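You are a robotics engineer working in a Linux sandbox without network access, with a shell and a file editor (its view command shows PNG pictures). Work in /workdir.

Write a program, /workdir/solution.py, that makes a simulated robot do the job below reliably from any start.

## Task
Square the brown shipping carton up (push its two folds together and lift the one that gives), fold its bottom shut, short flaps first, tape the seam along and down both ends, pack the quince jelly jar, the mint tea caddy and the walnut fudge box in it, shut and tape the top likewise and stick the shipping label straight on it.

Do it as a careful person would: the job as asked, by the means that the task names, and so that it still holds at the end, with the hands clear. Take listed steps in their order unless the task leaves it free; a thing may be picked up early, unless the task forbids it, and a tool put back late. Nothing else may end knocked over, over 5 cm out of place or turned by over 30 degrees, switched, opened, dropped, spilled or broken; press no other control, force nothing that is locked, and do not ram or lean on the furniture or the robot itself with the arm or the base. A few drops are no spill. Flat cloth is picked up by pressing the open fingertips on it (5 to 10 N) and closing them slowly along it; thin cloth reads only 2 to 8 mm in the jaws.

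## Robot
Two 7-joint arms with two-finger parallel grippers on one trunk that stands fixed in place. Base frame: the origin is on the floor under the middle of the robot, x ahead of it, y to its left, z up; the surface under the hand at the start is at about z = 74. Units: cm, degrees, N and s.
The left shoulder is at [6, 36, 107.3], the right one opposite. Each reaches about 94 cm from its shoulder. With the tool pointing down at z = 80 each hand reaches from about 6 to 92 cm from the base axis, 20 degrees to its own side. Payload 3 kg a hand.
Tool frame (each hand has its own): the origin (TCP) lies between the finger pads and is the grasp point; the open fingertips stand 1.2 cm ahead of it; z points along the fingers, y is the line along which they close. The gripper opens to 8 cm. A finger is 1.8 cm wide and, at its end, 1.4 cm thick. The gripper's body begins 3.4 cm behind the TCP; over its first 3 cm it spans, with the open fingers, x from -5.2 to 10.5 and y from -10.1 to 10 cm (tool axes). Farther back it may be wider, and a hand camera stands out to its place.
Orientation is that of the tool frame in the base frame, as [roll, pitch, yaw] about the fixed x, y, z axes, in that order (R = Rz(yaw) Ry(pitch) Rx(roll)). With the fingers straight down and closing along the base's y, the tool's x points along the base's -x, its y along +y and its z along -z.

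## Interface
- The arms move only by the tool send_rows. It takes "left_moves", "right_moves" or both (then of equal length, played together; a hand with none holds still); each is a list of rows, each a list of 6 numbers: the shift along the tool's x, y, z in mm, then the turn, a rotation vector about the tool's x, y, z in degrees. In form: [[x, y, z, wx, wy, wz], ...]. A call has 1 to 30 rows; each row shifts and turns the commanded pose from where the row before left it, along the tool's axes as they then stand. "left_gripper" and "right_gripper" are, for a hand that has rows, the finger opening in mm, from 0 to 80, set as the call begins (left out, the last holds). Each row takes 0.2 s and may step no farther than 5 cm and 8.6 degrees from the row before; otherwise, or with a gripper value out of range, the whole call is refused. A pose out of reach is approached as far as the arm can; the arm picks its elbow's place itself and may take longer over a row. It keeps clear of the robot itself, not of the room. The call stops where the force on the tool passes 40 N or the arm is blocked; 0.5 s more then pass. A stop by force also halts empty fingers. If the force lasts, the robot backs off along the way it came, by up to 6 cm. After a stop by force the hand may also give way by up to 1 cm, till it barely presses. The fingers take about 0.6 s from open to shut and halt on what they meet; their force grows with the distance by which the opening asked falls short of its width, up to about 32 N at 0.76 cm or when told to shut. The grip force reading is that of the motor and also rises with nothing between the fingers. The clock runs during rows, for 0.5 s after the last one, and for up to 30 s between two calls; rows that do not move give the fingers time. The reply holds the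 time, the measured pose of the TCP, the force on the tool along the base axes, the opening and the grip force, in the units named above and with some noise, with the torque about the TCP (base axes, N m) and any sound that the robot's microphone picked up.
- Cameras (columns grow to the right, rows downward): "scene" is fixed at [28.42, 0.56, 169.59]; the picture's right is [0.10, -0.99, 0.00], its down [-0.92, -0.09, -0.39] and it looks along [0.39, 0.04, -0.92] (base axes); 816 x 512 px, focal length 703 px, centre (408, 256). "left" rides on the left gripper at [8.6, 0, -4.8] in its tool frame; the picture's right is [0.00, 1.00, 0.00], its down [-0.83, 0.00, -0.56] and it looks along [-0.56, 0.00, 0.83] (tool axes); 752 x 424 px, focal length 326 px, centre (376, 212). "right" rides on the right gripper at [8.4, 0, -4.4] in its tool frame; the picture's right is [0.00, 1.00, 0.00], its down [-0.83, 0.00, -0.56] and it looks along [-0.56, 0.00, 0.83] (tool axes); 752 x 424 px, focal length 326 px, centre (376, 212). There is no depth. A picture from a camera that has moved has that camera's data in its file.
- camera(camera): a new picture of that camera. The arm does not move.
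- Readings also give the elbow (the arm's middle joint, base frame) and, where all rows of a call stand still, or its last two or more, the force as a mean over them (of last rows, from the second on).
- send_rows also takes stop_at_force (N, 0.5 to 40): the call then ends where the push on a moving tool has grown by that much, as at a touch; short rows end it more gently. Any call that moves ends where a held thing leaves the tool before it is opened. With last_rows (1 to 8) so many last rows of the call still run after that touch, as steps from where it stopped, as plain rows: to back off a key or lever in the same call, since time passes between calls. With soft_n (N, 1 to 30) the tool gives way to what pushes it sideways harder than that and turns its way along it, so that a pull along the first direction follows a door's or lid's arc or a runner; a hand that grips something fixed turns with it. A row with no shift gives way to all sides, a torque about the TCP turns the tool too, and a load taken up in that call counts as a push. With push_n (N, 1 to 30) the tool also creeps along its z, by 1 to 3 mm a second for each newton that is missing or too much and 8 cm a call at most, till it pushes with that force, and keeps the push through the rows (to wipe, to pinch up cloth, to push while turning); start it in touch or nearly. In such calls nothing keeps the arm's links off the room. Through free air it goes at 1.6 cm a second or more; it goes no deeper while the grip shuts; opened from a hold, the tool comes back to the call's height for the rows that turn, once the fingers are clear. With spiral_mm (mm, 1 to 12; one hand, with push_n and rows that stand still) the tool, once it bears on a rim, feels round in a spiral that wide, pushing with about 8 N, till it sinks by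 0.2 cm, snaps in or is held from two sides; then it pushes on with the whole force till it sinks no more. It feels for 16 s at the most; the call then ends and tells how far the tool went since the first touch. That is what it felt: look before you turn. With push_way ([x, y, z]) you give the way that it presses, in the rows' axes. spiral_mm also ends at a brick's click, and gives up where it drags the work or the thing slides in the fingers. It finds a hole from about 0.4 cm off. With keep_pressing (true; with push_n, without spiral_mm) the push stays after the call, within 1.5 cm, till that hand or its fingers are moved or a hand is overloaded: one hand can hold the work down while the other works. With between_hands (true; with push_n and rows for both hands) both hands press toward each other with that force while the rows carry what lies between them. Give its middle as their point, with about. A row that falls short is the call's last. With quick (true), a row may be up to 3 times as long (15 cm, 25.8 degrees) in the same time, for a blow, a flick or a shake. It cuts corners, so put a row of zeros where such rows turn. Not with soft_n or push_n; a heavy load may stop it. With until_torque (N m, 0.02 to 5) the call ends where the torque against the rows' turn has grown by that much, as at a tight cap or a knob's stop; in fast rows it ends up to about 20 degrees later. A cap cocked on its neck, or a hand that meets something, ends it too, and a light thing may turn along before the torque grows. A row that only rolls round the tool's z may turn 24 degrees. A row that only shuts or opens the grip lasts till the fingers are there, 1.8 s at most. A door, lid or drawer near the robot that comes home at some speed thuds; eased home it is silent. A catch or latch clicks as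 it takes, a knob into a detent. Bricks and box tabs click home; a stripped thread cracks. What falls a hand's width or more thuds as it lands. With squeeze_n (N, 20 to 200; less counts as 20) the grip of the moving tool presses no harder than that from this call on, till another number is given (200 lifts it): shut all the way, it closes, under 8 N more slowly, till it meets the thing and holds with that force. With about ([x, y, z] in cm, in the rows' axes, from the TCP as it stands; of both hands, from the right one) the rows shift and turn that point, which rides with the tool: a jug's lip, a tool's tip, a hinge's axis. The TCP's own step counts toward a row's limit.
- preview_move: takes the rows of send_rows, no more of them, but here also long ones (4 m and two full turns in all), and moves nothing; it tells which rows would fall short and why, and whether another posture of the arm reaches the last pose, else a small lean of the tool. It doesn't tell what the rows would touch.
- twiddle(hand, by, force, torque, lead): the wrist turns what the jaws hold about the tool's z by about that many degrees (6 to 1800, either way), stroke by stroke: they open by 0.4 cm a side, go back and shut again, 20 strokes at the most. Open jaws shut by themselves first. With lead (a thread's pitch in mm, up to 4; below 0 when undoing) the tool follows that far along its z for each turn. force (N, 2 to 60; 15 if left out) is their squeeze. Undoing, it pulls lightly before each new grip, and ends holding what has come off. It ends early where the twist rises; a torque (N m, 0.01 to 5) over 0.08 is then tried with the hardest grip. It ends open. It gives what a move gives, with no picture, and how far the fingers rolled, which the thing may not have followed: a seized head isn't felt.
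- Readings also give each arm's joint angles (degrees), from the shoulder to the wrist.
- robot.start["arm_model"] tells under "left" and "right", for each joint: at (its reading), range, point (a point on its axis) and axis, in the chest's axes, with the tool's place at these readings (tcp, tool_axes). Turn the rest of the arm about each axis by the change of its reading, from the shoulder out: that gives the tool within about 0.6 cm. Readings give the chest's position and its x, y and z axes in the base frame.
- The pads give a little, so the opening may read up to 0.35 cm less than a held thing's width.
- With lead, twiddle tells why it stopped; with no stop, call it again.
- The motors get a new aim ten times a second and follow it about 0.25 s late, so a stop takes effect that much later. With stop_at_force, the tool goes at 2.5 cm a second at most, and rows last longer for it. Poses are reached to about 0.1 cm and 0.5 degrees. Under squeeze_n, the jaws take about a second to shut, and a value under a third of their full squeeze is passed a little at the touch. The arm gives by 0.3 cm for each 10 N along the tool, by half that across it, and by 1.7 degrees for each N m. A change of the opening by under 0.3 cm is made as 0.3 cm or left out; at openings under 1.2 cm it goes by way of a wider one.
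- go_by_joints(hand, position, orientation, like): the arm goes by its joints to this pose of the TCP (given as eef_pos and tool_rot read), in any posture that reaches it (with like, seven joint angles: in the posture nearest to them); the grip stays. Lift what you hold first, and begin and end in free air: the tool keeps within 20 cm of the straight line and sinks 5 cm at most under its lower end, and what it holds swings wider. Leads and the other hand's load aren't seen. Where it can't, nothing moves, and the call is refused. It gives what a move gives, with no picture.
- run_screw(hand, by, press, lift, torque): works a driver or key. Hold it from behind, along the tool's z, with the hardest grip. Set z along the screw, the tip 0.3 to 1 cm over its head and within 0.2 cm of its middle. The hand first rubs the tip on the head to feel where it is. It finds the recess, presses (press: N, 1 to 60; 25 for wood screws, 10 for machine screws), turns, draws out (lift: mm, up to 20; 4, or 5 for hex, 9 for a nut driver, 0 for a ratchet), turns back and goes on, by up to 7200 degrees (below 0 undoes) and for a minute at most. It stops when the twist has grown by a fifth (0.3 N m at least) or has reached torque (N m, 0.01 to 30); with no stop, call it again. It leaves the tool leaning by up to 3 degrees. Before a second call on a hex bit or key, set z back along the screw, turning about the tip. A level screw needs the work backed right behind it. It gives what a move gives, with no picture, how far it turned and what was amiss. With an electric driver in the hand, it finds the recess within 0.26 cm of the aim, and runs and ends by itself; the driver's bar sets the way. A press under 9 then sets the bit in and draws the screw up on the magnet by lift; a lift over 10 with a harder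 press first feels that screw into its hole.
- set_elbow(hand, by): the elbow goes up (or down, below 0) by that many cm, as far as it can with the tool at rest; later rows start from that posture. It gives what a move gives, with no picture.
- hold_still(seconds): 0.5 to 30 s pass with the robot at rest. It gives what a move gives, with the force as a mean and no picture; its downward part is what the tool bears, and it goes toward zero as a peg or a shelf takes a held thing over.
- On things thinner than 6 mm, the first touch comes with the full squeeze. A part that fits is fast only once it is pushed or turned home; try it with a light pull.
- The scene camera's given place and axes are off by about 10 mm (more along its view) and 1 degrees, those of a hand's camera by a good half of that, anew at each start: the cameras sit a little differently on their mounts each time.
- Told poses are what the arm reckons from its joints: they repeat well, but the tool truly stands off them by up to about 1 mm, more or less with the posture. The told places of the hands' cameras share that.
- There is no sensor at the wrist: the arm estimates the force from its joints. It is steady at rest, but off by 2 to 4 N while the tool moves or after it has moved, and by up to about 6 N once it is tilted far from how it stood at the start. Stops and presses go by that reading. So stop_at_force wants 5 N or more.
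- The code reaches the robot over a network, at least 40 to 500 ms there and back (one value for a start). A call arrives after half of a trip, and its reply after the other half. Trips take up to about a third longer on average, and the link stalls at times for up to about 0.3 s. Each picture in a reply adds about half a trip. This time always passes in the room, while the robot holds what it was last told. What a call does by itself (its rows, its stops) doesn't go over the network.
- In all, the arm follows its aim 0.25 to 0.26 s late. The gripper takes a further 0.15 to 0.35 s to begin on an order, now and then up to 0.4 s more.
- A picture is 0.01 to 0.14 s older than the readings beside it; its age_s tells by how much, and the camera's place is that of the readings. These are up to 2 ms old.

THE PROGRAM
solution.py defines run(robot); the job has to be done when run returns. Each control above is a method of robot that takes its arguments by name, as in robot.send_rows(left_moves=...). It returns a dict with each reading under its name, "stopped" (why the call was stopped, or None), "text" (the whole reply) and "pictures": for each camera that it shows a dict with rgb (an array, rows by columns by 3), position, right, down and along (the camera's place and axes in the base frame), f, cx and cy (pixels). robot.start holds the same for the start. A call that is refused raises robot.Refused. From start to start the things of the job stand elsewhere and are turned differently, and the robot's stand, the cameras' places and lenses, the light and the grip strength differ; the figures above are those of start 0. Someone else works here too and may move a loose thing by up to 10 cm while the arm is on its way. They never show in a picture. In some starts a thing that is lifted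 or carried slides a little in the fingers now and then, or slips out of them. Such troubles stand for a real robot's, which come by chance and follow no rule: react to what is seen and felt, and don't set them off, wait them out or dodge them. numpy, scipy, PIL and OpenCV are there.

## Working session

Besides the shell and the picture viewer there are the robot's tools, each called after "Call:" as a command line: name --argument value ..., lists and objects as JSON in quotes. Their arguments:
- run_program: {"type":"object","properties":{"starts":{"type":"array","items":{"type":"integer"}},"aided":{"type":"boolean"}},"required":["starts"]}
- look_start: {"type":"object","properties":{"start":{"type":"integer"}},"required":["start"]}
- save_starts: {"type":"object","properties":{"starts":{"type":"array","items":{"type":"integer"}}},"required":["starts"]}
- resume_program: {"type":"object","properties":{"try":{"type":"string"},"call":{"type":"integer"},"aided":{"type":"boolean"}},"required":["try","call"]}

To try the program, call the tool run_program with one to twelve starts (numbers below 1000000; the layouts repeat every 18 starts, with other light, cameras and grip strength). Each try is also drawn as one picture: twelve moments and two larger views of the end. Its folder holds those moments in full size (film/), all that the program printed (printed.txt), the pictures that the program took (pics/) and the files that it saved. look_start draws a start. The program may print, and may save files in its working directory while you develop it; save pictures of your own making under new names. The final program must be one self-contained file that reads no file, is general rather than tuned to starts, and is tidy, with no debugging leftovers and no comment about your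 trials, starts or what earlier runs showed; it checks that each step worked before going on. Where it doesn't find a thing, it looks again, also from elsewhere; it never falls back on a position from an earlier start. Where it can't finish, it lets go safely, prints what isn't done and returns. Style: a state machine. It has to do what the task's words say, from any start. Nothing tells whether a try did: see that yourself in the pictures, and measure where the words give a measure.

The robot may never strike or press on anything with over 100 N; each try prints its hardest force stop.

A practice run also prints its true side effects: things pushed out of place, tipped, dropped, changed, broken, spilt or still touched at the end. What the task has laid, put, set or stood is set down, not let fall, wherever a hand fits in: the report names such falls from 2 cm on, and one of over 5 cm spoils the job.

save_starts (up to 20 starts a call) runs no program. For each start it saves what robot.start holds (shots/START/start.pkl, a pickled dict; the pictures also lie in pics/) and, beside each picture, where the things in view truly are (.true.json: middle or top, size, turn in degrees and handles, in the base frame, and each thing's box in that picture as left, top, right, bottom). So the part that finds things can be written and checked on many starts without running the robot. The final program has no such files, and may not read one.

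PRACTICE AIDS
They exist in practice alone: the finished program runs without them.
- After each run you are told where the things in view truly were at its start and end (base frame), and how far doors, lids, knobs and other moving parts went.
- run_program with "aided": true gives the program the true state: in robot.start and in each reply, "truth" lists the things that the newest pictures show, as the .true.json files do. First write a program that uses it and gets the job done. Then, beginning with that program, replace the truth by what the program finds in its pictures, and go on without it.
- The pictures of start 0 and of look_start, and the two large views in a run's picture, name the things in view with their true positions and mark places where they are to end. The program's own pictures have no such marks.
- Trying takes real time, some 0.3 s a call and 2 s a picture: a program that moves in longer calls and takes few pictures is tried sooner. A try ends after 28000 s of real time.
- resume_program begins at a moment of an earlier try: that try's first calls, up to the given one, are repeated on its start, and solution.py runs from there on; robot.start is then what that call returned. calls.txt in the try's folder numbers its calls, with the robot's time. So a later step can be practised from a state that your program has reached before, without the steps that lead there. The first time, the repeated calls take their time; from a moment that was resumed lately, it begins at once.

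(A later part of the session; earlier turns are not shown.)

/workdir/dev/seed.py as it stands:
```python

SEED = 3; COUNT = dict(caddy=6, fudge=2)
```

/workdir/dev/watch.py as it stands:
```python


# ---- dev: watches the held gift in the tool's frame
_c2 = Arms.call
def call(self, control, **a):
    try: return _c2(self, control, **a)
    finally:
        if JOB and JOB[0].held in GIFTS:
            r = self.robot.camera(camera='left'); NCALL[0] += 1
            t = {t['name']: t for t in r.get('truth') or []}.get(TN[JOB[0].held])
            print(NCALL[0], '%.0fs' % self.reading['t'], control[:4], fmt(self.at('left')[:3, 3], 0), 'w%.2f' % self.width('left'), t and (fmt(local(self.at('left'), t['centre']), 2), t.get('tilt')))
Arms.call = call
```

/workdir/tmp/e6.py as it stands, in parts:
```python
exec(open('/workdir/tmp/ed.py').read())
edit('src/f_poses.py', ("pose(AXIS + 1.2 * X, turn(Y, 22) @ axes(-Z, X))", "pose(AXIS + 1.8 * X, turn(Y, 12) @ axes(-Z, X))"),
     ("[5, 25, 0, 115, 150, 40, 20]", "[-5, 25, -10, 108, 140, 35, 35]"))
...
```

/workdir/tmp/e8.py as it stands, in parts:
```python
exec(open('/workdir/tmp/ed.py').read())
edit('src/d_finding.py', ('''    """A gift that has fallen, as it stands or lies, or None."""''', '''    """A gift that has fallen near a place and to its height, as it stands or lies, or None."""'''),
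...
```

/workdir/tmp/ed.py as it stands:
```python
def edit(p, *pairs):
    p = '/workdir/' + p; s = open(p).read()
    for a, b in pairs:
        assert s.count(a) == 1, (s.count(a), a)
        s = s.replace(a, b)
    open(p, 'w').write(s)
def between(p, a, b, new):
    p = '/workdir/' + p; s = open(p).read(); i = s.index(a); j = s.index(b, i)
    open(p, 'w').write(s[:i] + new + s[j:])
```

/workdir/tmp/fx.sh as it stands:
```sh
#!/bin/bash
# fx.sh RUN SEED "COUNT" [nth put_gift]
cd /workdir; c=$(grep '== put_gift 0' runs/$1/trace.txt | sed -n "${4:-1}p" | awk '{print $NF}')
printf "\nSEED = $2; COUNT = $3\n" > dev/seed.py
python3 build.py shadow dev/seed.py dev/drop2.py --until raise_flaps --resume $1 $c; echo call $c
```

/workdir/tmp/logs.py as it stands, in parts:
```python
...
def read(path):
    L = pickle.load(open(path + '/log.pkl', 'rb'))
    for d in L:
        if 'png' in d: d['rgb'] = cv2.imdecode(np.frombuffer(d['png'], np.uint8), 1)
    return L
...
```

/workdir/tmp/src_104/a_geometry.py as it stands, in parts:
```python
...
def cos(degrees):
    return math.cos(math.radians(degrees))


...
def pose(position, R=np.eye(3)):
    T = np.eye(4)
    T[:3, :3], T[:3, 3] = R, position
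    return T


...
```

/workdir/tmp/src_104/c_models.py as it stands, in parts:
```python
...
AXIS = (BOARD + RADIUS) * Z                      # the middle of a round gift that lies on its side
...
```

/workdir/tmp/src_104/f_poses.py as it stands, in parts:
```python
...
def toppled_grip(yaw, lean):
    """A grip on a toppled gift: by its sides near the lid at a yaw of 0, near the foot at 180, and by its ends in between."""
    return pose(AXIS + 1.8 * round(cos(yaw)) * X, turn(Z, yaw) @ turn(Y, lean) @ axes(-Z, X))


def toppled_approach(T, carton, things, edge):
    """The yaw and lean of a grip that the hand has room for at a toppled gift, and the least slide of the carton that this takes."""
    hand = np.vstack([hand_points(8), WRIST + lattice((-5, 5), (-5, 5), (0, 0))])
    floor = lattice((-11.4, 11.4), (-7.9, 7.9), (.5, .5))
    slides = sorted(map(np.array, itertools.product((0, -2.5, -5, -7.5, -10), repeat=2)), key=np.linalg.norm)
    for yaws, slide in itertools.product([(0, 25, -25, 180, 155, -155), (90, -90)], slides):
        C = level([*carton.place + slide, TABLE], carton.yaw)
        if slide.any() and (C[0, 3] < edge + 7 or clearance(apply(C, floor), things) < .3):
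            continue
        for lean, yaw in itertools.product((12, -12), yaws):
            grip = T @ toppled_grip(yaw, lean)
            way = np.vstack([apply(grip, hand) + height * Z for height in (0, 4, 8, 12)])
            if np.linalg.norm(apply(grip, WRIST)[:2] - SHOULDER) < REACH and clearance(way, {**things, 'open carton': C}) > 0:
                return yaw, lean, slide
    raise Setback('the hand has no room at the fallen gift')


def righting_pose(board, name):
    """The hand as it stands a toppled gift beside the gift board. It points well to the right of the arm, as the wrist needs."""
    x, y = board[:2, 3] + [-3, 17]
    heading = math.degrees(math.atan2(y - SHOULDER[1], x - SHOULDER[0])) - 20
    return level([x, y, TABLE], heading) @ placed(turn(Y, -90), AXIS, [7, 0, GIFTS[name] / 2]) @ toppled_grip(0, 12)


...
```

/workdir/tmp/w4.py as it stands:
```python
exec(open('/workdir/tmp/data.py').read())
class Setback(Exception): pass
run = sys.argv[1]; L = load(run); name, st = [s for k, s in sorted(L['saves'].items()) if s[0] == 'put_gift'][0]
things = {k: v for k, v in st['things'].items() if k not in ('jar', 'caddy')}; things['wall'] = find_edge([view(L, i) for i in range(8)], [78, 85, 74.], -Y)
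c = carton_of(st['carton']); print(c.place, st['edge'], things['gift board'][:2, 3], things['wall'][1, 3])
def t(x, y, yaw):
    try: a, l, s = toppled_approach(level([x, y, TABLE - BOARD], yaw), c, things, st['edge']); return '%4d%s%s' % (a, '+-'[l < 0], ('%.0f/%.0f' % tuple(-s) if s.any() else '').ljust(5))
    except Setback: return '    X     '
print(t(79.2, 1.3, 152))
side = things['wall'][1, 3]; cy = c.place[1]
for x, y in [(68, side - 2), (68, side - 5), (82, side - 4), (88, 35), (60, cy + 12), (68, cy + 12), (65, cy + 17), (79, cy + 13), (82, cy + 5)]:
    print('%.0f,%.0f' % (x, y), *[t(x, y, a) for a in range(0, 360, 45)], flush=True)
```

```bash
cd /workdir; python3 - <<'E'
exec(open('tmp/ed.py').read())
edit('src/f_poses.py',
 ('''"""A grip on a toppled gift: by its sides near the lid at a yaw of 0, near the foot at 180, and by its ends in between."""
    return pose(AXIS + 1.8 * round(cos(yaw)) * X,''',
  '''"""A grip on a toppled gift: by its sides, from the lid at a yaw of 0 and from the foot at 180, or by its ends in between."""
    return pose(AXIS + .8 * round(cos(yaw)) * X,'''),
 ("itertools.product((12, -12), yaws)", "itertools.product((20, -20, 0), yaws)"),
 ("@ toppled_grip(0, 12)", "@ toppled_grip(0, 20)"))
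E
export OMP_NUM_THREADS=1; cp -r src tmp/src_new; python3 build.py final; timeout 500 python3 tmp/w4.py 104_start92; cat tmp/w3.py | head -30
```

```text
final 1755 lines
[63.9634493  -6.22085936] 51.25 [71.84173197 24.56554624] 53.75
 180-5/0  
68,52  -90+      -155+       180+       155+        90+        25+         0+       -25+     
68,49  -90+       180+       180+       180+        90+         0+         0+         0+     
82,50  -90+      -155+       180+       155+        90+        25+         0+       -25+     
88,35  180+       180+        90+         0+         0+         0+       -90+       180+     
60,6   90+2/8     25+-0/8     0+-0/8   -25+0/10   -90+2/8   -155+-0/8   180+-0/8   155+0/10 
68,6   90+-0/8    25+-0/8     0+-0/8   -25+0/10   -90+-0/8  -155+-0/8   180+-0/8   155+0/10 
65,11    0+0/10    25+-0/2   -25+-0/2   -25+0/5      0+0/10  -155+-0/2   155+-0/2   155+0/5  
79,7    0-5/0     25+2/2      0+2/2     25+5/2    180-5/0   -155+2/2    180+2/2   -155+5/2  
82,-1    0-2/-0   -90-5/0    -90-2/-0  -155-2/-0   180-2/-0    90-5/0     90-2/-0    25-2/-0 
src = open('/workdir/tmp/fk.py').read().split("if __name__")[0]; exec(src)
RANGE = np.array(AM['left']['range']); print(RANGE.tolist())
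def ik(T, like, w=.02):
    def res(q):
        A = links('left', q)[1]
        return np.r_[A[:3, 3] - T[:3, 3], 30 * Rotation.from_matrix(A[:3, :3] @ T[:3, :3].T).as_rotvec(), w * .1 * (q - like)]
    r = least_squares(res, np.clip(like, RANGE[:, 0] + 3.1, RANGE[:, 1] - 3.1), bounds=(RANGE[:, 0] + 3, RANGE[:, 1] - 3))
    return r.x, np.linalg.norm(r.fun[:6])
if __name__ == '__main__':
  for off in (-15, -20, -28):
    print('off', off)
    for bx, by in ((62, 19), (77, 19), (68, 23), (62, 39), (77, 39)):
        spot = np.array([bx + 4, by + 17]); h = math.degrees(math.atan2(spot[1] - 36, spot[0] - 6)) + off
        G = placed(turn(Z, h) @ turn(Y, -90), AXIS, [*spot, TABLE + 3.75]) @ toppled_grip(0)
        hub = pose([bx, by + 11, 101], G[:3, :3]); q0, e0 = ik(pose(hub[:3, 3], DOWN), EASY_JOINTS['left']); q1, e1 = ik(hub, np.array(RIGHTING_JOINTS, float)); q2, e2 = ik(G, q1)
        B = np.vstack([np.vstack(list(balls('left', q0 + s * (q1 - q0)).values())) for s in np.linspace(0, 1, 11)])
        P = np.array([links('left', q0 + s * (q1 - q0))[1][:3, 3] for s in np.linspace(0, 1, 11)])
        E = np.vstack(list(balls('left', q2).values()))
        print(bx, by, 'h%.0f' % h, q1.round().astype(int), q2.round().astype(int), 'err %.1f' % max(e0, e1, e2), 'sweep y %.0f..%.0f zmin %.0f tcp y %.0f z %.0f | end ymax %.0f zmin %.0f' % ((B[:, 1] - B[:, 3]).min() - by, (B[:, 1] + B[:, 3]).max() - by, (B[:, 2] - B[:, 3]).min(), P[:, 1].min() - by, P[:, 2].min(), (E[:, 1] + E[:, 3]).max() - by, (E[:, 2] - E[:, 3]).min()))
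```

```bash
cd /workdir; sed -i 's/itertools.product((20, -20, 0), yaws)/itertools.product((20, -12), yaws)/' src/f_poses.py; rm -r tmp/src_new; export OMP_NUM_THREADS=1; python3 build.py shadow dev/watch.py --until raise_flaps --resume 107_start91 301; cat dev/shadow.py; sed -n 95,112p runs/107_start91/trace.txt | cut -c1-200; wc -l runs/107_start91/calls.txt; sed -n 295,305p runs/107_start91/calls.txt | cut -c1-120
```

```text
shadow 1936 lines


# ---- dev: real vision, logged beside the truth if there is any
_fc, _ft, _it = find_carton, find_thing, is_taped
LAST, _bo = [0], borne_out
def borne_out(m, views):
    s = _bo(m, views); LAST[0] = s, merit(m, views, 2)[1][0]
    return s
def logged(kind, views, guess, out, text):
    LOG['finds'].append(dict(kind=kind, views=[v.index for v in views], guess=plain(guess), out=plain(out), state=STATE[0])); note('   >', kind, text)
    return out
def find_carton(views, guess, *a):
    t0 = time.time(); c = _fc(views, guess, *a); M = merged(views); text = show(c) + (' sh%.2f' % borne_out(c, views) if c else '') + ' t%.0f' % (time.time() - t0)
    t = M and true_carton(M, c or guess)
    if t:
        text += '  TRUE ' + show(t)
        if c is None or np.linalg.norm(c.place - t.place) > .4 or abs(wrap(c.yaw - t.yaw)) > 1.5 or abs(c.flaps[0] - t.flaps[0])[1::2].max() > 8: print('? carton', STATE[0], '#%d' % NCALL[0], text)
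        inside = [f"{n} {fmt(local(t.T, M[TN[n]]['centre']))} t{M[TN[n]].get('tilt')}" for n in GIFTS if TN[n] in M and np.linalg.norm(M[TN[n]]['centre'][:2] - t.place) < 14]
        if inside and STATE[0] == 'fold_long_flaps': note('   > gifts', *inside)
    elif c is None: print('? carton None', STATE[0], '#%d' % NCALL[0])
    return logged('carton', views, guess, c, text)
def find_thing(name, views, guess, *a, **k):
    T = _ft(name, views, guess, *a, **k); U = true_thing(name, merged(views))
    text = k.get('kind', Thing).__name__[:3] + ' ' + ('None' if T is None else '%s y%.1f' % (fmt(T[:3, 3]), yaw_of(T))) + ' sh%.2f col%.2f' % LAST[0]
    if U is not None: text += '  TRUE %s y%.1f t%s' % (fmt(U[:2, 3]), yaw_of(U), merged(views)[TN[name]].get('tilt'))
    if STATE[0] != 'seek_gift' and (T is None or U is not None and np.linalg.norm(T[:2, 3] - U[:2, 3]) > .5): print('?', name, STATE[0], '#%d' % NCALL[0], text)
    if STATE[0] == 'check_label' and T is not None: c = JOB[0].carton; print('label', fmt(local(c.T, T[:3, 3])[:2]), '%.1f' % wrap(yaw_of(T) - c.yaw, 180))
    return logged(name, views, guess, T, text)
def is_taped(views, carton):
    r = _it(views, carton)
    if not r: print('? tape')
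    return logged('tape', views, carton, r, r)
_tape, _fs = Job.tape, find_sag
def find_sag(view, tool):
    s = _fs(view, tool); r = true_roller(merged([view]), tool); note('   > sag', s, r is not None and fmt(r))
    if s is None or abs(s) > 2.5: print('sag', s and round(s, 1), '#%d' % NCALL[0])
    return s
def roller_note(job):
    if job.arms.robot.start.get('truth'):
        v = job.snap('right'); r = true_roller(merged([v]), v.tool); note('   > roller', r is not None and fmt(r), 'sag %.1f' % job.sag)
        if r is None or abs(r - ROLLER - (17 * sin(job.sag) + .2) * Z).max() > .65: print('? roller', '#%d' % NCALL[0], r)
def tape(self):
    roller_note(self); r = _tape(self); roller_note(self)
    return r
Job.tape = tape
== pick_toppled_gift 1 after call 301
 #302 763s look:1062  L 68.3,29.7,98.3 F2,0,2 w7.97/0 q15,20,-12,104,13,59,60 e33 
   > caddy Top 72.3,37.1,72.8 y-87.2 sh0.84 col0.94  TRUE 72.4,37.0 y95.0 t89
   > fudge Thi 77.7,21.9,74.0 y-2.8 sh0.88 col0.99  TRUE 77.8,22.2 y177.0 t0
 #305 765s reach_out:1640 JUMP L 68.4,33.8,100.9 F0,-0,0 w7.97/0 q7,15,-2,110,-14,53,80 e34 
 #306 767s reach_out:1641  L 72.3,35.2,92.0 F2,-1,0 w7.97/0 q6,28,-3,104,-14,45,80 e34 
 #307 769s grasp_gift:1538  L 72.4,35.2,81.2 F1,-4,-0 w7.97/0 q6,39,-5,103,-15,35,83 e34 
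 #308 772s grasp_gift:1539  L 72.4,35.3,76.7 F0,-0,-1 w7.97/0 q6,45,-4,101,-16,31,84 e34 
 #309 775s grasp_gift:1542  L 72.4,35.3,76.7 F-0,1,0 w5.08/18 q6,45,-4,101,-16,31,84 e34 
== set_gift_down 1 after call 309
 #310 779s draw_back:1646  L 68.3,33.8,101.0 F1,-1,-2 w5.08/18 q8,15,-3,110,-13,53,80 e34 
 #311 782s draw_back:1647 JUMP L 68.3,33.8,101.0 F2,0,2 w5.08/18 q2,16,1,106,-0,58,3 e35 
 #312 787s reach_out:1640 JUMP L 68.3,33.8,101.0 F1,-0,-2 w5.08/17 q0,8,-1,131,154,40,17 e36 
 #313 789s reach_out:1641  L 72.1,37.8,92.0 F2,-0,-2 w3.95/0 q0,24,-6,124,151,50,18 e37 thud STOP stopped in row 10 (left hand): the held thing left the tool; the commanded pose is now the measured on
!! SETBACK set_gift_down stopped in row 10 (left hand): the held thing left the tool; the commanded pose is now the measured one
== recover 1 after call 313
 #314 791s recover:1710  L 72.1,37.8,92.0 F2,-0,-1 w0.00/25 q0,24,-6,124,151,50,18 e37 R 52.0,-34.0,113.0 F-0,2,1 w8.00/0 q16,-18,-12,128,-4,69,6 e-38 
 #315 794s recover:1717  L 72.1,37.8,92.0 F2,-0,-1 w3.00/0 q0,24,-6,124,151,50,18 e37 
442 runs/107_start91/calls.txt
295 746.9 s send_rows
296 747.1 s camera
297 753.0 s send_rows
298 753.2 s camera
299 756.8 s send_rows
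300 757.0 s camera
301 760.7 s send_rows
302 760.9 s camera
303 762.7 s send_rows
304 762.9 s camera
305 763.3 s camera
```

Call:
resume_program --try "107_start91" --call 302 --aided true

```text
start 91: the program ran to its end; ended at 970 s after 111 calls; force stops 0; side effects: none; picture: runs/114_start91/film.png
truly, at the start (base frame, cm): brown shipping carton middle [69.2, 1.5, 74.2], turned -90.0 degrees; quince jelly jar middle [58.8, 23.1, 78.7], turned -93.0 degrees; brown shipping carton inside top [64.7, 1.5, 81.8], turned -90.0 degrees; mint tea caddy middle [68.3, 22.7, 78.9], turned -93.0 degrees; walnut fudge box middle [77.8, 22.2, 77.2], turned -93.0 degrees; shipping label middle [79.1, -33.8, 82.7], turned -95.0 degrees; brown shipping carton back bottom flap middle [60.3, -13.5, 75.1], turned to 0.0 degrees (shut 90.0, open 0.0); brown shipping carton back wall middle [69.2, -13.5, 75.1], turned to 178.0 degrees (shut 90.0, open 0.0); gift board middle [68.3, 22.7, 74.6], turned -93.0 degrees; brown shipping carton left bottom flap middle [60.7, 5.0, 74.8], turned to 0.0 degrees (shut 90.0, open 0.0); brown shipping carton front bottom flap middle [60.3, 1.5, 74.2], turned to 0.0 degrees (shut 90.0, open 0.0); brown shipping carton back top flap middle [78.1, -13.5, 75.1], turned to 0.0 degrees (shut 90.0, open 0.0); mailing board middle [71.5, -40.3, 74.6], turned -95.0 degrees; red tape gun middle [69.6, -45.3, 78.1], turned -5.0 degrees; brown shipping carton left wall middle [69.2, 5.0, 74.8], turned to 2.0 degrees (shut 90.0, open 0.0); label feeder middle [81.7, -34.0, 78.9], turned -95.0 degrees
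truly, at the end (base frame, cm): brown shipping carton middle [64.1, 1.6, 79.2], turned -7.0 degrees; quince jelly jar middle [64.0, -2.0, 77.9], turned -97.0 degrees; brown shipping carton inside top [63.2, -6.0, 74.8], turned -7.0 degrees; mint tea caddy middle [69.2, -5.1, 78.5], turned -23.0 degrees; walnut fudge box middle [62.6, -9.0, 76.4], turned -97.0 degrees; shipping label middle [79.1, -33.8, 82.7], turned -95.0 degrees; brown shipping carton back top flap middle [62.5, -17.3, 85.4], turned to -72.8 degrees (shut 90.0, open 0.0); brown shipping carton left top flap middle [52.4, -4.7, 87.7], turned to -1.4 degrees (shut 90.0, open 0.0); brown shipping carton back wall middle [63.0, -13.7, 79.2], turned to 92.6 degrees (shut 90.0, open 0.0); brown shipping carton front top flap middle [64.6, 5.2, 85.5], turned to -71.8 degrees (shut 90.0, open 0.0); red tape gun middle [69.4, -45.1, 78.1], turned -5.0 degrees; gift board middle [68.3, 22.7, 74.6], turned -93.0 degrees; brown shipping carton right top flap middle [74.7, -7.4, 87.7], turned to -0.1 degrees (shut 90.0, open 0.0); mailing board middle [71.5, -40.3, 74.6], turned -95.0 degrees; brown shipping carton left wall middle [52.5, -4.7, 79.2], turned to 87.4 degrees (shut 90.0, open 0.0)
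truly, parts that move: brown shipping carton back bottom flap turns from 90 (shut) to 0 (open) degrees: 0 at the start, 0 to 90.2 on the way, 90.1 at the end; brown shipping carton back wall turns from 90 (shut) to 0 (open) degrees: 178 at the start, 92.6 to 178 on the way, 92.6 at the end; brown shipping carton left bottom flap turns from 90 (shut) to 0 (open) degrees: 0 at the start, 0 to 89.9 on the way, 89.9 at the end; brown shipping carton front bottom flap turns from 90 (shut) to 0 (open) degrees: 0 at the start, 0 to 90.2 on the way, 90.2 at the end; brown shipping carton back top flap turns from 90 (shut) to 0 (open) degrees: 0 at the start, -72.9 to 0 on the way, -72.8 at the end; brown shipping carton left wall turns from 90 (shut) to 0 (open) degrees: 2 at the start, 2 to 87.4 on the way, 87.4 at the end; brown shipping carton front top flap turns from 90 (shut) to 0 (open) degrees: -71.8 at the start, -79.4 to -57.7 on the way, -71.8 at the end; brown shipping carton right top flap turns from 90 (shut) to 0 (open) degrees: 0.1 at the start, -0.1 to 0.1 on the way, -0.1 at the end
312 782s send 68,34,101 w4.90 ('-0.55,-0.03,0.28', 89)
314 784s go_b 68,34,101 w4.90 ('-0.51,0.02,0.25', 70)
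316 790s go_b 68,34,101 w4.90 ('-0.49,0.02,0.31', 0)
318 793s send 72,38,92 w4.90 ('-0.50,0.05,0.38', 1)
320 795s send 72,38,82 w4.90 ('-0.56,0.02,0.33', 1)
322 798s send 72,38,78 w4.90 ('-0.56,0.05,0.37', 0)
324 801s send 72,38,78 w8.00 ('-0.56,0.04,0.37', 0)
! pick_gift #344 the fingers missed the caddy
371 892s send 79,36,100 w5.12 ('0.13,-0.07,3.03', 0)
373 895s send 79,36,100 w5.12 ('0.13,-0.11,3.07', 0)
376 898s send 79,36,100 w5.12 ('0.12,-0.09,3.05', 0)
378 904s send 68,-5,100 w5.12 ('0.21,-0.10,3.02', 0)
380 910s send 68,-5,86 w5.12 ('0.12,-0.10,3.02', 0)
382 914s send 69,-5,82 w5.12 ('0.18,0.00,3.04', 0)
384 916s send 69,-5,82 w6.03 ('0.17,-0.00,3.06', 0)
394 936s send 78,24,97 w4.38 ('-1.66,0.03,1.79', 0)
396 939s send 78,24,97 w4.38 ('-1.68,-0.02,1.84', 0)
399 943s send 78,24,97 w4.38 ('-1.68,0.00,1.84', 0)
401 948s send 63,-8,97 w4.38 ('-1.78,-0.08,1.81', 0)
403 954s send 63,-8,83 w4.38 ('-1.65,0.01,1.81', 0)
405 957s send 63,-8,79 w4.38 ('-1.68,0.03,1.83', 0)
407 959s send 63,-8,79 w5.28 ('-1.77,0.03,2.83', 0)
Not done: shutting the top, taping the top, sticking the label on. Last trouble: the fingers missed the caddy.
```

```bash
cd /workdir; grep -n "" runs/114_start91/trace.txt | sed -n 14,75p | cut -c1-190
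```

```text
14: #315 790s reach_out:1640 JUMP L 68.4,33.8,101.0 F2,-0,-2 w4.90/18 q4,8,-4,127,148,28,24 e36 
15: #317 793s reach_out:1641  L 72.1,37.9,92.0 F0,-1,-2 w4.90/18 q4,24,-8,121,147,39,23 e36 
16: #319 795s release_gift:1630  L 72.2,37.9,81.5 F1,-0,-1 w4.90/19 q2,37,-8,117,152,49,17 e36 
17: #321 798s release_gift:1631  L 72.3,37.8,78.3 F-0,-2,4 w4.90/19 q2,42,-8,115,154,51,16 e36 
18: #323 801s release_gift:1632  L 72.3,37.8,78.3 F1,-1,-2 w8.00/0 q2,42,-8,115,154,51,16 e36 
19: #325 803s release_gift:1634  L 67.7,39.2,80.2 F2,0,-3 w8.00/0 q1,35,-8,126,152,55,14 e37 
20: #326 807s draw_back:1646  L 68.4,33.9,100.9 F2,0,-2 w8.00/0 q5,8,-4,128,149,30,23 e36 
21: #327 811s draw_back:1647 JUMP L 68.3,33.8,101.0 F1,-0,-1 w8.00/0 q6,16,-4,106,1,57,1 e35 
22:== seek_gift 0 after call 327
23: #328 814s look:1062  L 54.9,9.4,109.0 F2,-2,1 w8.00/0 q17,-1,10,118,2,60,-34 e32 R 54.9,-21.2,109.0 F0,2,-1 w8.00/0 q28,-9,-11,126,1,60,-45 e-36 
24:   > carton ST 63.5,-5.9 y-6.9 s93 -0,-56,1,-70/90,90,90,90 sh0.82 t1  TRUE ST 63.6,-6.0 y-6.9 s93 0,-58,1,-73/90,90,90,90
25: #331 818s seek_gift:1587  R 52.0,-34.1,113.0 F0,3,-2 w8.00/0 q15,-18,-11,129,-3,69,5 e-38 
26: #332 820s look:1062  L 61.2,-8.6,105.3 F2,0,-1 w8.00/0 q31,31,10,78,-5,71,35 e23 
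27: #334 822s look:1062  L 62.1,-0.8,105.3 F1,0,2 w8.00/0 q26,23,9,90,-4,67,29 e26 
28:   > caddy Thi None sh0.94 col-0.99  TRUE 72.4,37.7 y-113.0 t0
29:   > caddy Top None sh0.47 col0.00  TRUE 72.4,37.7 y-113.0 t0
30:   > caddy Thi None sh0.00 col0.00  TRUE 72.4,37.7 y-113.0 t0
31:   > caddy Top None sh0.26 col0.00  TRUE 72.4,37.7 y-113.0 t0
32: #336 826s look:1062  L 61.9,14.4,101.4 F0,-1,0 w8.00/0 q8,12,13,112,-3,56,-57 e32 
33:   > caddy Thi None sh0.16 col0.00  TRUE 72.4,37.7 y-113.0 t0
34:   > caddy Top None sh0.48 col0.00  TRUE 72.4,37.7 y-113.0 t0
35: #338 830s look:1062  L 68.2,22.8,100.3 F1,-2,2 w8.00/0 q10,23,2,96,1,69,11 e32 
36:   > caddy Thi 72.2,37.6,73.4 y0.0 sh0.97 col0.99  TRUE 72.4,37.7 y-113.0 t0
37:   > caddy Top None sh0.43 col0.99  TRUE 72.4,37.7 y-113.0 t0
38:== pick_gift 0 after call 339
39: #340 833s look:1062  L 72.3,37.7,90.9 F1,-0,1 w8.00/0 q0,30,-2,101,1,49,-5 e36 
40:   > caddy Thi 72.4,37.9,72.8 y0.0 sh1.00 col0.99  TRUE 72.4,37.7 y-113.0 t0
41: #342 834s grasp_gift:1538  L 72.4,37.9,85.3 F0,0,2 w6.80/0 q-0,36,-2,100,2,44,-6 e36 
42: #343 837s grasp_gift:1539  L 72.4,37.9,80.9 F-0,1,1 w6.80/0 q-0,41,-2,100,2,40,-6 e36 
43: #344 841s grasp_gift:1542  L 72.3,37.9,80.8 F-0,1,1 w0.00/23 q-0,41,-2,100,2,40,-6 e36 
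44:!! SETBACK pick_gift the fingers missed the caddy
45:== recover 0 after call 344
46: #345 842s recover:1710  L 72.3,37.9,80.9 F-0,1,1 w0.00/23 q-0,41,-2,100,2,40,-6 e36 R 52.0,-34.0,113.0 F-0,2,-0 w8.00/0 q15,-18,-11,129,-3,69,5 e-38 
47: #346 845s recover:1717  L 72.3,37.9,80.9 F-0,1,1 w3.00/0 q-0,41,-2,100,2,40,-6 e36 
48: #347 850s recover:1721  L 72.5,38.0,110.0 F2,0,0 w3.00/0 q-0,20,-2,87,1,73,-5 e36 
49: #348 852s recover:1717  R 52.0,-34.0,113.0 F-0,2,-0 w8.00/0 q15,-18,-11,129,-3,69,5 e-38 
50: #349 853s recover:1721  R 52.0,-34.0,114.5 F2,1,-2 w8.00/0 q15,-18,-11,127,-3,71,5 e-38 
51: #350 855s recover:1722  L 52.0,34.0,113.0 F1,-2,0 w8.00/0 q2,-17,0,128,0,69,3 e36 R 52.0,-33.9,113.0 F-0,1,1 w8.00/0 q14,-18,-11,128,-4,69,6 e-38 
52:== seek_gift 1 after call 350
53: #351 858s look:1062  L 54.8,9.4,108.9 F0,-0,1 w8.00/0 q18,-1,10,118,3,60,-34 e32 R 54.7,-21.3,109.0 F0,-0,1 w8.00/0 q26,-9,-10,127,2,59,-45 e-36 
54:   > carton ST 63.5,-5.9 y-6.9 s93 0,-56,1,-70/90,90,90,90 sh0.81 t1  TRUE ST 63.6,-6.0 y-6.9 s93 0,-58,1,-73/90,90,90,90
55: #354 862s seek_gift:1587  R 52.1,-34.0,113.1 F-1,2,0 w8.00/0 q16,-18,-12,128,-4,69,6 e-38 
56: #355 865s look:1062  L 61.0,-8.7,105.3 F1,-2,1 w8.00/0 q32,31,10,78,-5,72,35 e23 
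57: #357 866s look:1062  L 62.2,-0.7,105.3 F1,-1,-0 w8.00/0 q26,23,9,90,-4,67,28 e26 
58:   > caddy Thi None sh0.90 col-0.99  TRUE 78.9,36.0 y-110.0 t0
59:   > caddy Top None sh0.44 col0.00  TRUE 78.9,36.0 y-110.0 t0
60:   > caddy Thi None sh0.30 col-0.25  TRUE 78.9,36.0 y-110.0 t0
61:   > caddy Top None sh0.22 col0.00  TRUE 78.9,36.0 y-110.0 t0
62: #359 870s look:1062  L 60.9,14.4,101.5 F1,-2,-1 w8.00/0 q9,10,13,114,-2,56,-57 e32 
63:   > caddy Thi None sh0.24 col-0.11  TRUE 78.9,36.0 y-110.0 t0
64:   > caddy Top None sh0.52 col0.00  TRUE 78.9,36.0 y-110.0 t0
65: #361 874s look:1062  L 67.1,22.8,100.2 F2,-1,1 w8.00/0 q10,21,2,98,1,68,12 e32 
66:   > caddy Thi 78.6,35.9,73.4 y0.0 sh0.76 col0.44  TRUE 78.9,36.0 y-110.0 t0
67:   > caddy Top 79.9,36.8,73.4 y-140.6 sh0.67 col0.98  TRUE 78.9,36.0 y-110.0 t0
68: #363 878s look:1062  L 60.9,31.2,101.5 F0,-2,1 w8.00/0 q13,4,-8,122,0,54,84 e35 
69:   > caddy Thi 78.3,35.9,73.4 y0.0 sh0.94 col0.99  TRUE 78.9,36.0 y-110.0 t0
70:   > caddy Top 79.5,36.9,73.4 y-147.3 sh0.61 col0.99  TRUE 78.9,36.0 y-110.0 t0
71:== pick_gift 1 after call 364
72: #365 882s look:1062  L 78.2,35.9,90.8 F0,-2,-1 w8.00/0 q-1,41,2,83,-1,56,-2 e36 
73:   > caddy Thi 79.0,36.3,72.8 y0.0 sh0.92 col0.98  TRUE 78.9,36.0 y-110.0 t0
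74: #367 884s grasp_gift:1538  L 79.0,36.3,85.3 F1,0,1 w6.80/0 q-1,47,2,80,-2,52,-2 e36 
75: #368 886s grasp_gift:1539  L 79.0,36.4,80.8 F2,-1,2 w6.80/0 q-1,52,1,80,-2,49,-2 e36 
```

```bash
cd /workdir; export OMP_NUM_THREADS=1; tmp/fx.sh 104_start96 5 "dict(caddy=3)" 2; grep -c . runs/104_start96/calls.txt; c=$(grep '== put_gift 0' runs/104_start96/trace.txt | sed -n 2p); echo $c; grep -B3 '== put_gift 0' runs/104_start96/trace.txt | cut -c1-150 | sed -n 6,9p; n=$(echo $c | awk '{print $NF}'); sed -n "$((n-1)),$((n+1))p" runs/104_start96/calls.txt
```

```text
shadow 1959 lines
call 214
385
== put_gift 0 after call 214
 #212 569s grasp_gift:1538  L 69.2,24.2,82.0 F1,0,2 w6.80/0 q20,37,-10,106,9,39,-6 e29 
 #213 572s grasp_gift:1541  L 69.2,24.2,82.0 F1,0,1 w5.10/20 q20,37,-10,106,9,39,-6 e29 
 #214 575s pick_gift:1530  L 69.1,24.1,100.3 F0,1,-0 w5.10/19 q21,20,-11,102,4,59,-3 e31 
== put_gift 0 after call 214
213 572.0 s send_rows
214 574.6 s send_rows
215 577.2 s send_rows
```

Call:
resume_program --try "104_start96" --call 214 --aided true

```text
start 96: the program ran to its end; ended at 690 s after 65 calls; force stops 0; side effects: pc tea was dropped, not set down; mint tea caddy was let fall 9 cm into its place; picture: runs/115_start96/film.png
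truly, at the start (base frame, cm): brown shipping carton middle [69.2, 1.5, 74.2], turned -90.0 degrees; quince jelly jar middle [60.0, 26.1, 78.7], turned -101.0 degrees; brown shipping carton inside top [64.7, 1.5, 81.8], turned -90.0 degrees; mint tea caddy middle [69.3, 24.3, 78.9], turned -101.0 degrees; walnut fudge box middle [78.6, 22.5, 77.2], turned -101.0 degrees; shipping label middle [77.7, -34.9, 82.7], turned -90.0 degrees; brown shipping carton back bottom flap middle [60.3, -13.5, 75.1], turned to 0.0 degrees (shut 90.0, open 0.0); brown shipping carton back wall middle [69.2, -13.5, 75.1], turned to 178.0 degrees (shut 90.0, open 0.0); label feeder middle [80.3, -34.9, 78.9], turned -90.0 degrees; mailing board middle [70.6, -42.1, 74.6], turned -90.0 degrees; red tape gun middle [69.1, -47.2, 78.1], turned 0.0 degrees; brown shipping carton back top flap middle [78.1, -13.5, 75.1], turned to 0.0 degrees (shut 90.0, open 0.0); brown shipping carton front bottom flap middle [60.3, 1.5, 74.2], turned to 0.0 degrees (shut 90.0, open 0.0); gift board middle [69.3, 24.3, 74.6], turned -101.0 degrees; brown shipping carton left bottom flap middle [60.7, 5.0, 74.8], turned to 0.0 degrees (shut 90.0, open 0.0); brown shipping carton left wall middle [69.2, 5.0, 74.8], turned to 2.0 degrees (shut 90.0, open 0.0)
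truly, at the end (base frame, cm): brown shipping carton middle [64.4, 1.6, 79.2], turned -6.0 degrees; quince jelly jar middle [64.3, -2.1, 77.9], turned -96.0 degrees; brown shipping carton inside top [63.6, -6.0, 74.8], turned -6.0 degrees; mint tea caddy middle [77.8, 25.0, 81.7], turned -101.0 degrees; walnut fudge box middle [78.7, 22.5, 77.2], turned -101.0 degrees; shipping label middle [77.7, -34.9, 82.7], turned -90.0 degrees; brown shipping carton back top flap middle [62.8, -17.3, 85.4], turned to -72.7 degrees (shut 90.0, open 0.0); brown shipping carton left top flap middle [52.7, -4.9, 87.7], turned to 0.0 degrees (shut 90.0, open 0.0); brown shipping carton back wall middle [63.2, -13.7, 79.2], turned to 91.5 degrees (shut 90.0, open 0.0); brown shipping carton front top flap middle [64.7, 5.2, 85.5], turned to -71.2 degrees (shut 90.0, open 0.0); red tape gun middle [68.5, -47.5, 78.1], turned 0.0 degrees; gift board middle [69.3, 24.3, 74.6], turned -101.0 degrees; brown shipping carton right top flap middle [74.9, -7.2, 87.7], turned to 0.1 degrees (shut 90.0, open 0.0); mailing board middle [70.6, -42.1, 74.6], turned -90.0 degrees; label feeder middle [80.3, -34.9, 78.9], turned -90.0 degrees; brown shipping carton left wall middle [52.7, -4.9, 79.2], turned to 88.5 degrees (shut 90.0, open 0.0)
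truly, parts that move: brown shipping carton back bottom flap turns from 90 (shut) to 0 (open) degrees: 0 at the start, 0 to 90.2 on the way, 90.2 at the end; brown shipping carton back wall turns from 90 (shut) to 0 (open) degrees: 178 at the start, 91.5 to 178 on the way, 91.5 at the end; brown shipping carton back top flap turns from 90 (shut) to 0 (open) degrees: 0 at the start, -72.7 to 0 on the way, -72.7 at the end; brown shipping carton front bottom flap turns from 90 (shut) to 0 (open) degrees: 0 at the start, 0 to 90.2 on the way, 90.2 at the end; brown shipping carton left bottom flap turns from 90 (shut) to 0 (open) degrees: 0 at the start, 0 to 89.9 on the way, 89.9 at the end; brown shipping carton left wall turns from 90 (shut) to 0 (open) degrees: 2 at the start, 2 to 88.5 on the way, 88.5 at the end; brown shipping carton front top flap turns from 90 (shut) to 0 (open) degrees: -71.3 at the start, -71.3 to -71.2 on the way, -71.2 at the end; brown shipping carton left top flap turns from 90 (shut) to 0 (open) degrees: 0 at the start, 0 to 0 on the way, 0 at the end
! seek_gift #247 the caddy is not where it can be seen
seek caddy 78,25,82 (11,32) tilt 88 yaw -101.0 -> FAIL 1
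! seek_gift #277 the caddy is not where it can be seen
seek caddy 78,25,82 (11,32) tilt 88 yaw -101.0 -> FAIL 1
Not done: packing the gifts, shutting the top, taping the top, sticking the label on. Last trouble: the caddy is not where it can be seen.
```

```bash
cd /workdir; export OMP_NUM_THREADS=1; tmp/fx.sh 104_start96 11 "dict(caddy=3)" 2
```

```text
shadow 1959 lines
call 214
```

Call:
resume_program --try "104_start96" --call 214 --aided true

```text
start 96: the program ran to its end; ended at 951 s after 199 calls; force stops 0; side effects: none; picture: runs/116_start96/film.png
truly, at the start (base frame, cm): brown shipping carton middle [69.2, 1.5, 74.2], turned -90.0 degrees; quince jelly jar middle [60.0, 26.1, 78.7], turned -101.0 degrees; brown shipping carton inside top [64.7, 1.5, 81.8], turned -90.0 degrees; mint tea caddy middle [69.3, 24.3, 78.9], turned -101.0 degrees; walnut fudge box middle [78.6, 22.5, 77.2], turned -101.0 degrees; shipping label middle [77.7, -34.9, 82.7], turned -90.0 degrees; brown shipping carton back bottom flap middle [60.3, -13.5, 75.1], turned to 0.0 degrees (shut 90.0, open 0.0); brown shipping carton back wall middle [69.2, -13.5, 75.1], turned to 178.0 degrees (shut 90.0, open 0.0); label feeder middle [80.3, -34.9, 78.9], turned -90.0 degrees; mailing board middle [70.6, -42.1, 74.6], turned -90.0 degrees; red tape gun middle [69.1, -47.2, 78.1], turned 0.0 degrees; brown shipping carton back top flap middle [78.1, -13.5, 75.1], turned to 0.0 degrees (shut 90.0, open 0.0); brown shipping carton front bottom flap middle [60.3, 1.5, 74.2], turned to 0.0 degrees (shut 90.0, open 0.0); gift board middle [69.3, 24.3, 74.6], turned -101.0 degrees; brown shipping carton left bottom flap middle [60.7, 5.0, 74.8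], turned to 0.0 degrees (shut 90.0, open 0.0); brown shipping carton left wall middle [69.2, 5.0, 74.8], turned to 2.0 degrees (shut 90.0, open 0.0)
truly, at the end (base frame, cm): brown shipping carton middle [64.6, 1.4, 79.2], turned -7.0 degrees; quince jelly jar middle [64.5, -2.4, 77.9], turned -97.0 degrees; brown shipping carton inside top [63.6, -6.3, 74.8], turned -7.0 degrees; mint tea caddy middle [101.1, 53.3, 76.6], turned -128.0 degrees; walnut fudge box middle [78.6, 22.5, 77.2], turned -101.0 degrees; shipping label middle [77.7, -34.9, 82.7], turned -90.0 degrees; brown shipping carton back top flap middle [62.5, -17.5, 85.5], turned to -72.5 degrees (shut 90.0, open 0.0); brown shipping carton left top flap middle [52.7, -4.9, 87.7], turned to 0.1 degrees (shut 90.0, open 0.0); brown shipping carton back wall middle [63.0, -13.9, 79.2], turned to 91.5 degrees (shut 90.0, open 0.0); red tape gun middle [68.5, -47.5, 78.1], turned 0.0 degrees; brown shipping carton front top flap middle [65.0, 4.9, 85.5], turned to -71.1 degrees (shut 90.0, open 0.0); brown shipping carton right top flap middle [74.9, -7.7, 87.7], turned to 0.1 degrees (shut 90.0, open 0.0); gift board middle [69.3, 24.3, 74.6], turned -101.0 degrees; mailing board middle [70.6, -42.1, 74.6], turned -90.0 degrees; label feeder middle [80.3, -34.9, 78.9], turned -90.0 degrees; brown shipping carton left wall middle [52.7, -4.9, 79.2], turned to 88.5 degrees (shut 90.0, open 0.0)
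truly, parts that move: brown shipping carton back bottom flap turns from 90 (shut) to 0 (open) degrees: 0 at the start, 0 to 90.2 on the way, 90.1 at the end; brown shipping carton back wall turns from 90 (shut) to 0 (open) degrees: 178 at the start, 91.5 to 178 on the way, 91.5 at the end; brown shipping carton back top flap turns from 90 (shut) to 0 (open) degrees: 0 at the start, -72.7 to 0 on the way, -72.5 at the end; brown shipping carton front bottom flap turns from 90 (shut) to 0 (open) degrees: 0 at the start, 0 to 90.2 on the way, 90.2 at the end; brown shipping carton left bottom flap turns from 90 (shut) to 0 (open) degrees: 0 at the start, 0 to 89.9 on the way, 89.9 at the end; brown shipping carton left wall turns from 90 (shut) to 0 (open) degrees: 2 at the start, 2 to 88.5 on the way, 88.5 at the end; brown shipping carton front top flap turns from 90 (shut) to 0 (open) degrees: -71.2 at the start, -71.2 to -71.1 on the way, -71.1 at the end; brown shipping carton right top flap turns from 90 (shut) to 0 (open) degrees: 0.1 at the start, 0.1 to 0.1 on the way, 0.1 at the end
seek caddy 74,12,77 (9,19) tilt 89 yaw -156.0 -> pick_toppled_gift 1
  grip 180 -12 [ 0 -5]
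seek caddy 74,12,77 (8,24) tilt 89 yaw -156.0 -> pick_toppled_gift 1
  grip 180 -12 [0 0]
seek caddy 74,40,77 (4,52) tilt 89 yaw -154.0 -> pick_toppled_gift 1
  grip 0 20 [0 0]
seek caddy 73,39,78 (4,51) tilt 0 yaw -49.0 -> pick_gift 1
! seek_gift #381 the caddy is not where it can be seen
seek caddy 101,53,77 (31,63) tilt 89 yaw -128.0 -> FAIL 1
! seek_gift #410 the caddy is not where it can be seen
seek caddy 101,53,77 (30,64) tilt 89 yaw -128.0 -> FAIL 1
Not done: packing the gifts, shutting the top, taping the top, sticking the label on. Last trouble: the caddy is not where it can be seen.
```

```bash
cd /workdir; export OMP_NUM_THREADS=1; tmp/fx.sh 104_start99 3 "dict(jar=2,caddy=1)" 1
```

```text
shadow 1959 lines
call 196
```

Call:
resume_program --try "104_start99" --call 196 --aided true

```text
start 99: the program ran to its end; ended at 1198 s after 359 calls; force stops 1, the hardest at 40 N; side effects: none; picture: runs/117_start99/film.png
truly, at the start (base frame, cm): brown shipping carton middle [64.2, 11.5, 74.2], turned -90.0 degrees; quince jelly jar middle [54.0, 34.7, 78.7], turned -98.0 degrees; brown shipping carton inside top [59.7, 11.5, 81.8], turned -90.0 degrees; mint tea caddy middle [63.5, 33.4, 78.9], turned -98.0 degrees; walnut fudge box middle [72.9, 32.2, 77.2], turned -98.0 degrees; shipping label middle [72.7, -24.4, 82.7], turned -89.0 degrees; label feeder middle [75.3, -24.3, 78.9], turned -89.0 degrees; brown shipping carton back wall middle [64.2, -3.5, 75.1], turned to 178.0 degrees (shut 90.0, open 0.0); brown shipping carton back top flap middle [73.1, -3.5, 75.1], turned to 0.0 degrees (shut 90.0, open 0.0); brown shipping carton back bottom flap middle [55.3, -3.5, 75.1], turned to 0.0 degrees (shut 90.0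, open 0.0); mailing board middle [65.9, -31.7, 74.6], turned -89.0 degrees; red tape gun middle [64.5, -36.9, 78.1], turned 1.0 degrees; brown shipping carton front top flap middle [73.1, 11.5, 74.2], turned to 0.0 degrees (shut 90.0, open 0.0); brown shipping carton front bottom flap middle [55.3, 11.5, 74.2], turned to 0.0 degrees (shut 90.0, open 0.0); brown shipping carton left bottom flap middle [55.7, 15.0, 74.8], turned to 0.0 degrees (shut 90.0, open 0.0); gift board middle [63.5, 33.4, 74.6], turned -98.0 degrees
truly, at the end (base frame, cm): brown shipping carton middle [59.4, 9.4, 79.2], turned -2.0 degrees; quince jelly jar middle [59.7, 6.2, 77.9], turned -10.0 degrees; brown shipping carton inside top [59.2, 1.7, 74.8], turned -2.0 degrees; mint tea caddy middle [65.2, 3.4, 78.5], turned 102.0 degrees; walnut fudge box middle [58.9, -1.0, 76.4], turned -91.0 degrees; shipping label middle [72.7, -24.4, 82.7], turned -89.0 degrees; brown shipping carton front top flap middle [59.5, 13.1, 85.4], turned to -72.7 degrees (shut 90.0, open 0.0); brown shipping carton back top flap middle [59.4, -9.6, 85.4], turned to -73.0 degrees (shut 90.0, open 0.0); red tape gun middle [64.2, -36.8, 78.1], turned 2.0 degrees; gift board middle [63.5, 33.5, 74.6], turned -98.0 degrees; mailing board middle [65.9, -31.7, 74.6], turned -89.0 degrees; brown shipping carton left top flap middle [48.2, 2.0, 87.7], turned to -0.4 degrees (shut 90.0, open 0.0); label feeder middle [75.3, -24.3, 78.9], turned -89.0 degrees; brown shipping carton back wall middle [59.5, -6.0, 79.2], turned to 92.0 degrees (shut 90.0, open 0.0)
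truly, parts that move: brown shipping carton back wall turns from 90 (shut) to 0 (open) degrees: 178 at the start, 45 to 178 on the way, 92 at the end; brown shipping carton back top flap turns from 90 (shut) to 0 (open) degrees: 0 at the start, -122 to 1.4 on the way, -73 at the end; brown shipping carton back bottom flap turns from 90 (shut) to 0 (open) degrees: 0 at the start, -1.4 to 90.4 on the way, 90.2 at the end; brown shipping carton front top flap turns from 90 (shut) to 0 (open) degrees: 0 at the start, -121.4 to 1.2 on the way, -72.7 at the end; brown shipping carton front bottom flap turns from 90 (shut) to 0 (open) degrees: 0 at the start, -2.2 to 90.4 on the way, 90.2 at the end; brown shipping carton left bottom flap turns from 90 (shut) to 0 (open) degrees: 0 at the start, -1.4 to 153.4 on the way, 90.1 at the end; brown shipping carton left wall turns from 90 (shut) to 0 (open) degrees: 2 at the start, 2 to 135 on the way, 88 at the end; brown shipping carton left top flap turns from 90 (shut) to 0 (open) degrees: 0 at the start, -0.4 to 0.1 on the way, -0.4 at the end
seek y jar 57,25,77 (-2,20) tilt 90 yaw -153.0 -> pick_toppled_gift 0
  grip 155 -12 [ 0.  -2.5]
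seek y jar 57,25,77 (-2,23) tilt 90 yaw -153.0 -> pick_toppled_gift 0
? jar pick_toppled_gift #264 Top None sh0.59 col0.69  TRUE 56.8,25.1 y117.0 t90
? jar pick_toppled_gift #266 Top 99.5,24.7,72.8 y-114.1 sh0.60 col0.69  TRUE 56.8,25.1 y117.0 t90
? jar pick_toppled_gift #268 Top None sh0.54 col0.45  TRUE 56.8,25.1 y117.0 t90
? jar pick_toppled_gift #270 Top None sh0.48 col0.80  TRUE 56.8,25.1 y117.0 t90
? jar pick_toppled_gift #272 Top None sh0.48 col0.80  TRUE 56.8,25.1 y117.0 t90
? jar pick_toppled_gift #274 Top None sh0.48 col0.81  TRUE 56.8,25.1 y117.0 t90
! pick_toppled_gift #274 the jar is not where it can be seen
seek y jar 57,25,77 (-3,23) tilt 90 yaw -153.0 -> pick_toppled_gift 0
  grip 155 -12 [0 0]
! set_gift_down #312 stopped in row 3 (left hand): the held thing left the tool; the commanded pose is now the 
seek y jar 57,25,77 (-3,23) tilt 90 yaw -170.0 -> pick_toppled_gift 0
  grip 180 -12 [0 0]
seek y jar 68,50,77 (7,48) tilt 90 yaw -167.0 -> pick_toppled_gift 0
  grip 0 20 [0 0]
seek y jar 68,50,78 (7,48) tilt 0 yaw -16.0 -> pick_gift 0
seek y jar 70,46,78 (10,45) tilt 0 yaw -17.0 -> pick_gift 0
! pick_gift #468 stopped in row 1 (left hand): the force on the tool passed its limit at 40 N (the readings
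seek caddy 64,34,79 (3,32) tilt 0 yaw -98.0 -> pick_gift 1
seek caddy 72,49,78 (12,47) tilt 180 yaw 95.0 -> pick_gift 1
Not done: shutting the top, taping the top, sticking the label on. Last trouble: fixture caddy h7 a301 t5.
```

```bash
cd /workdir; grep -n "#30[6-9] \|#31[0-3] \|#46[0-9] \|#47[0-3] " runs/117_start99/trace.txt | cut -c1-330; grep -n -A8 "#462 " runs/117_start99/trace.txt | cut -c1-200 | head -30
```

```text
137: #307 707s reach_out:1640 JUMP L 63.4,44.5,101.0 F-0,-2,0 w8.00/0 q-4,9,-2,117,-14,55,-84 e37 
138: #308 711s reach_out:1641  L 56.4,25.8,92.0 F-0,-2,1 w8.00/0 q8,9,6,131,-18,45,-59 e33 
139: #309 713s grasp_gift:1538  L 56.4,25.8,81.1 F-0,-2,1 w8.00/0 q9,23,4,131,-26,32,-52 e32 
140: #310 715s grasp_gift:1539  L 56.5,25.9,76.6 F-1,-2,1 w8.00/0 q10,30,2,129,-29,27,-49 e32 
141: #311 718s grasp_gift:1542  L 56.5,25.8,76.6 F-1,-2,1 w6.24/17 q10,30,2,129,-29,27,-49 e32 
143: #312 719s draw_back:1646  L 56.5,25.8,81.2 F1,-1,-1 w4.45/0 q9,23,4,130,-26,32,-52 e32 STOP stopped in row 3 (left hand): the held thing left the tool; the commanded pose is now the measured one
146: #313 720s recover:1710  L 56.5,25.8,81.2 F1,-1,-0 w0.42/0 q9,23,4,130,-26,32,-52 e32 R 52.0,-34.0,113.0 F0,-1,0 w8.00/0 q14,-18,-11,129,-4,69,6 e-38 
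320: #460 1012s put_gift:1556  L 59.7,6.1,80.4 F-0,-2,-0 w6.14/0 q9,40,23,106,-35,48,-37 e28 
321: #461 1017s put_gift:1558  L 59.6,6.1,99.7 F-0,-2,-0 w6.14/0 q5,21,30,103,-22,66,-47 e30 
323: #462 1018s look:1062  L 59.6,6.1,99.7 F0,-2,-0 w7.97/0 q5,21,30,103,-22,66,-47 e30 
326: #464 1022s look:1062  L 63.4,33.5,92.0 F0,-2,0 w7.97/0 q-12,16,15,121,-6,43,-1 e37 
328: #466 1023s grasp_gift:1538  L 63.5,33.4,86.5 F-1,-1,1 w6.94/0 q-11,23,13,122,-9,36,1 e38 
329: #467 1026s grasp_gift:1539  L 63.6,33.5,82.0 F-1,-1,-0 w6.94/0 q-10,28,12,121,-11,31,3 e38 
330: #468 1027s grasp_gift:1542  L 63.5,33.5,82.0 F-0,-1,1 w5.12/20 q-9,28,11,122,-11,31,3 e38 STOP stopped in row 1 (left hand): the force on the tool passed its limit at 40 N (the readings are from after the stop); the commanded pose is now the mea
333: #469 1029s recover:1710  L 63.5,33.5,82.0 F-0,-1,0 w5.12/19 q-9,28,11,122,-11,31,3 e38 R 52.0,-34.0,113.1 F0,-2,-1 w8.00/0 q10,-18,-7,129,-2,68,4 e-37 
334: #470 1031s recover:1717  L 63.5,33.5,82.0 F0,-1,0 w5.73/0 q-9,28,11,122,-11,31,3 e38 
335: #471 1036s recover:1721  L 63.6,33.5,110.0 F-1,-2,0 w5.73/0 q-11,4,14,110,-1,66,-4 e36 
336: #472 1037s recover:1717  R 52.0,-34.0,113.1 F1,-2,-1 w8.00/0 q10,-18,-7,129,-2,68,4 e-37 
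337: #473 1039s recover:1721  R 51.9,-34.0,114.6 F1,-2,-1 w8.00/0 q10,-18,-7,127,-2,71,4 e-37 
323: #462 1018s look:1062  L 59.6,6.1,99.7 F0,-2,-0 w7.97/0 q5,21,30,103,-22,66,-47 e30 
324-   > jar Thi 59.8,6.3,73.3 y-1.4 sh0.72 col0.98  TRUE 59.7,6.2 y-101.0 t0
325-== pick_gift 0 after call 463
326- #464 1022s look:1062  L 63.4,33.5,92.0 F0,-2,0 w7.97/0 q-12,16,15,121,-6,43,-1 e37 
327-   > caddy Thi 63.5,33.5,74.0 y0.0 sh0.92 col0.99  TRUE 63.5,33.5 y172.0 t0
328- #466 1023s grasp_gift:1538  L 63.5,33.4,86.5 F-1,-1,1 w6.94/0 q-11,23,13,122,-9,36,1 e38 
329- #467 1026s grasp_gift:1539  L 63.6,33.5,82.0 F-1,-1,-0 w6.94/0 q-10,28,12,121,-11,31,3 e38 
330- #468 1027s grasp_gift:1542  L 63.5,33.5,82.0 F-0,-1,1 w5.12/20 q-9,28,11,122,-11,31,3 e38 STOP stopped in row 1 (left hand): the force on the tool passed its limit at 40 N (the readings are from 
331-!! SETBACK pick_gift stopped in row 1 (left hand): the force on the tool passed its limit at 40 N (the readings are from after the stop); the commanded pose is now the measured one
```

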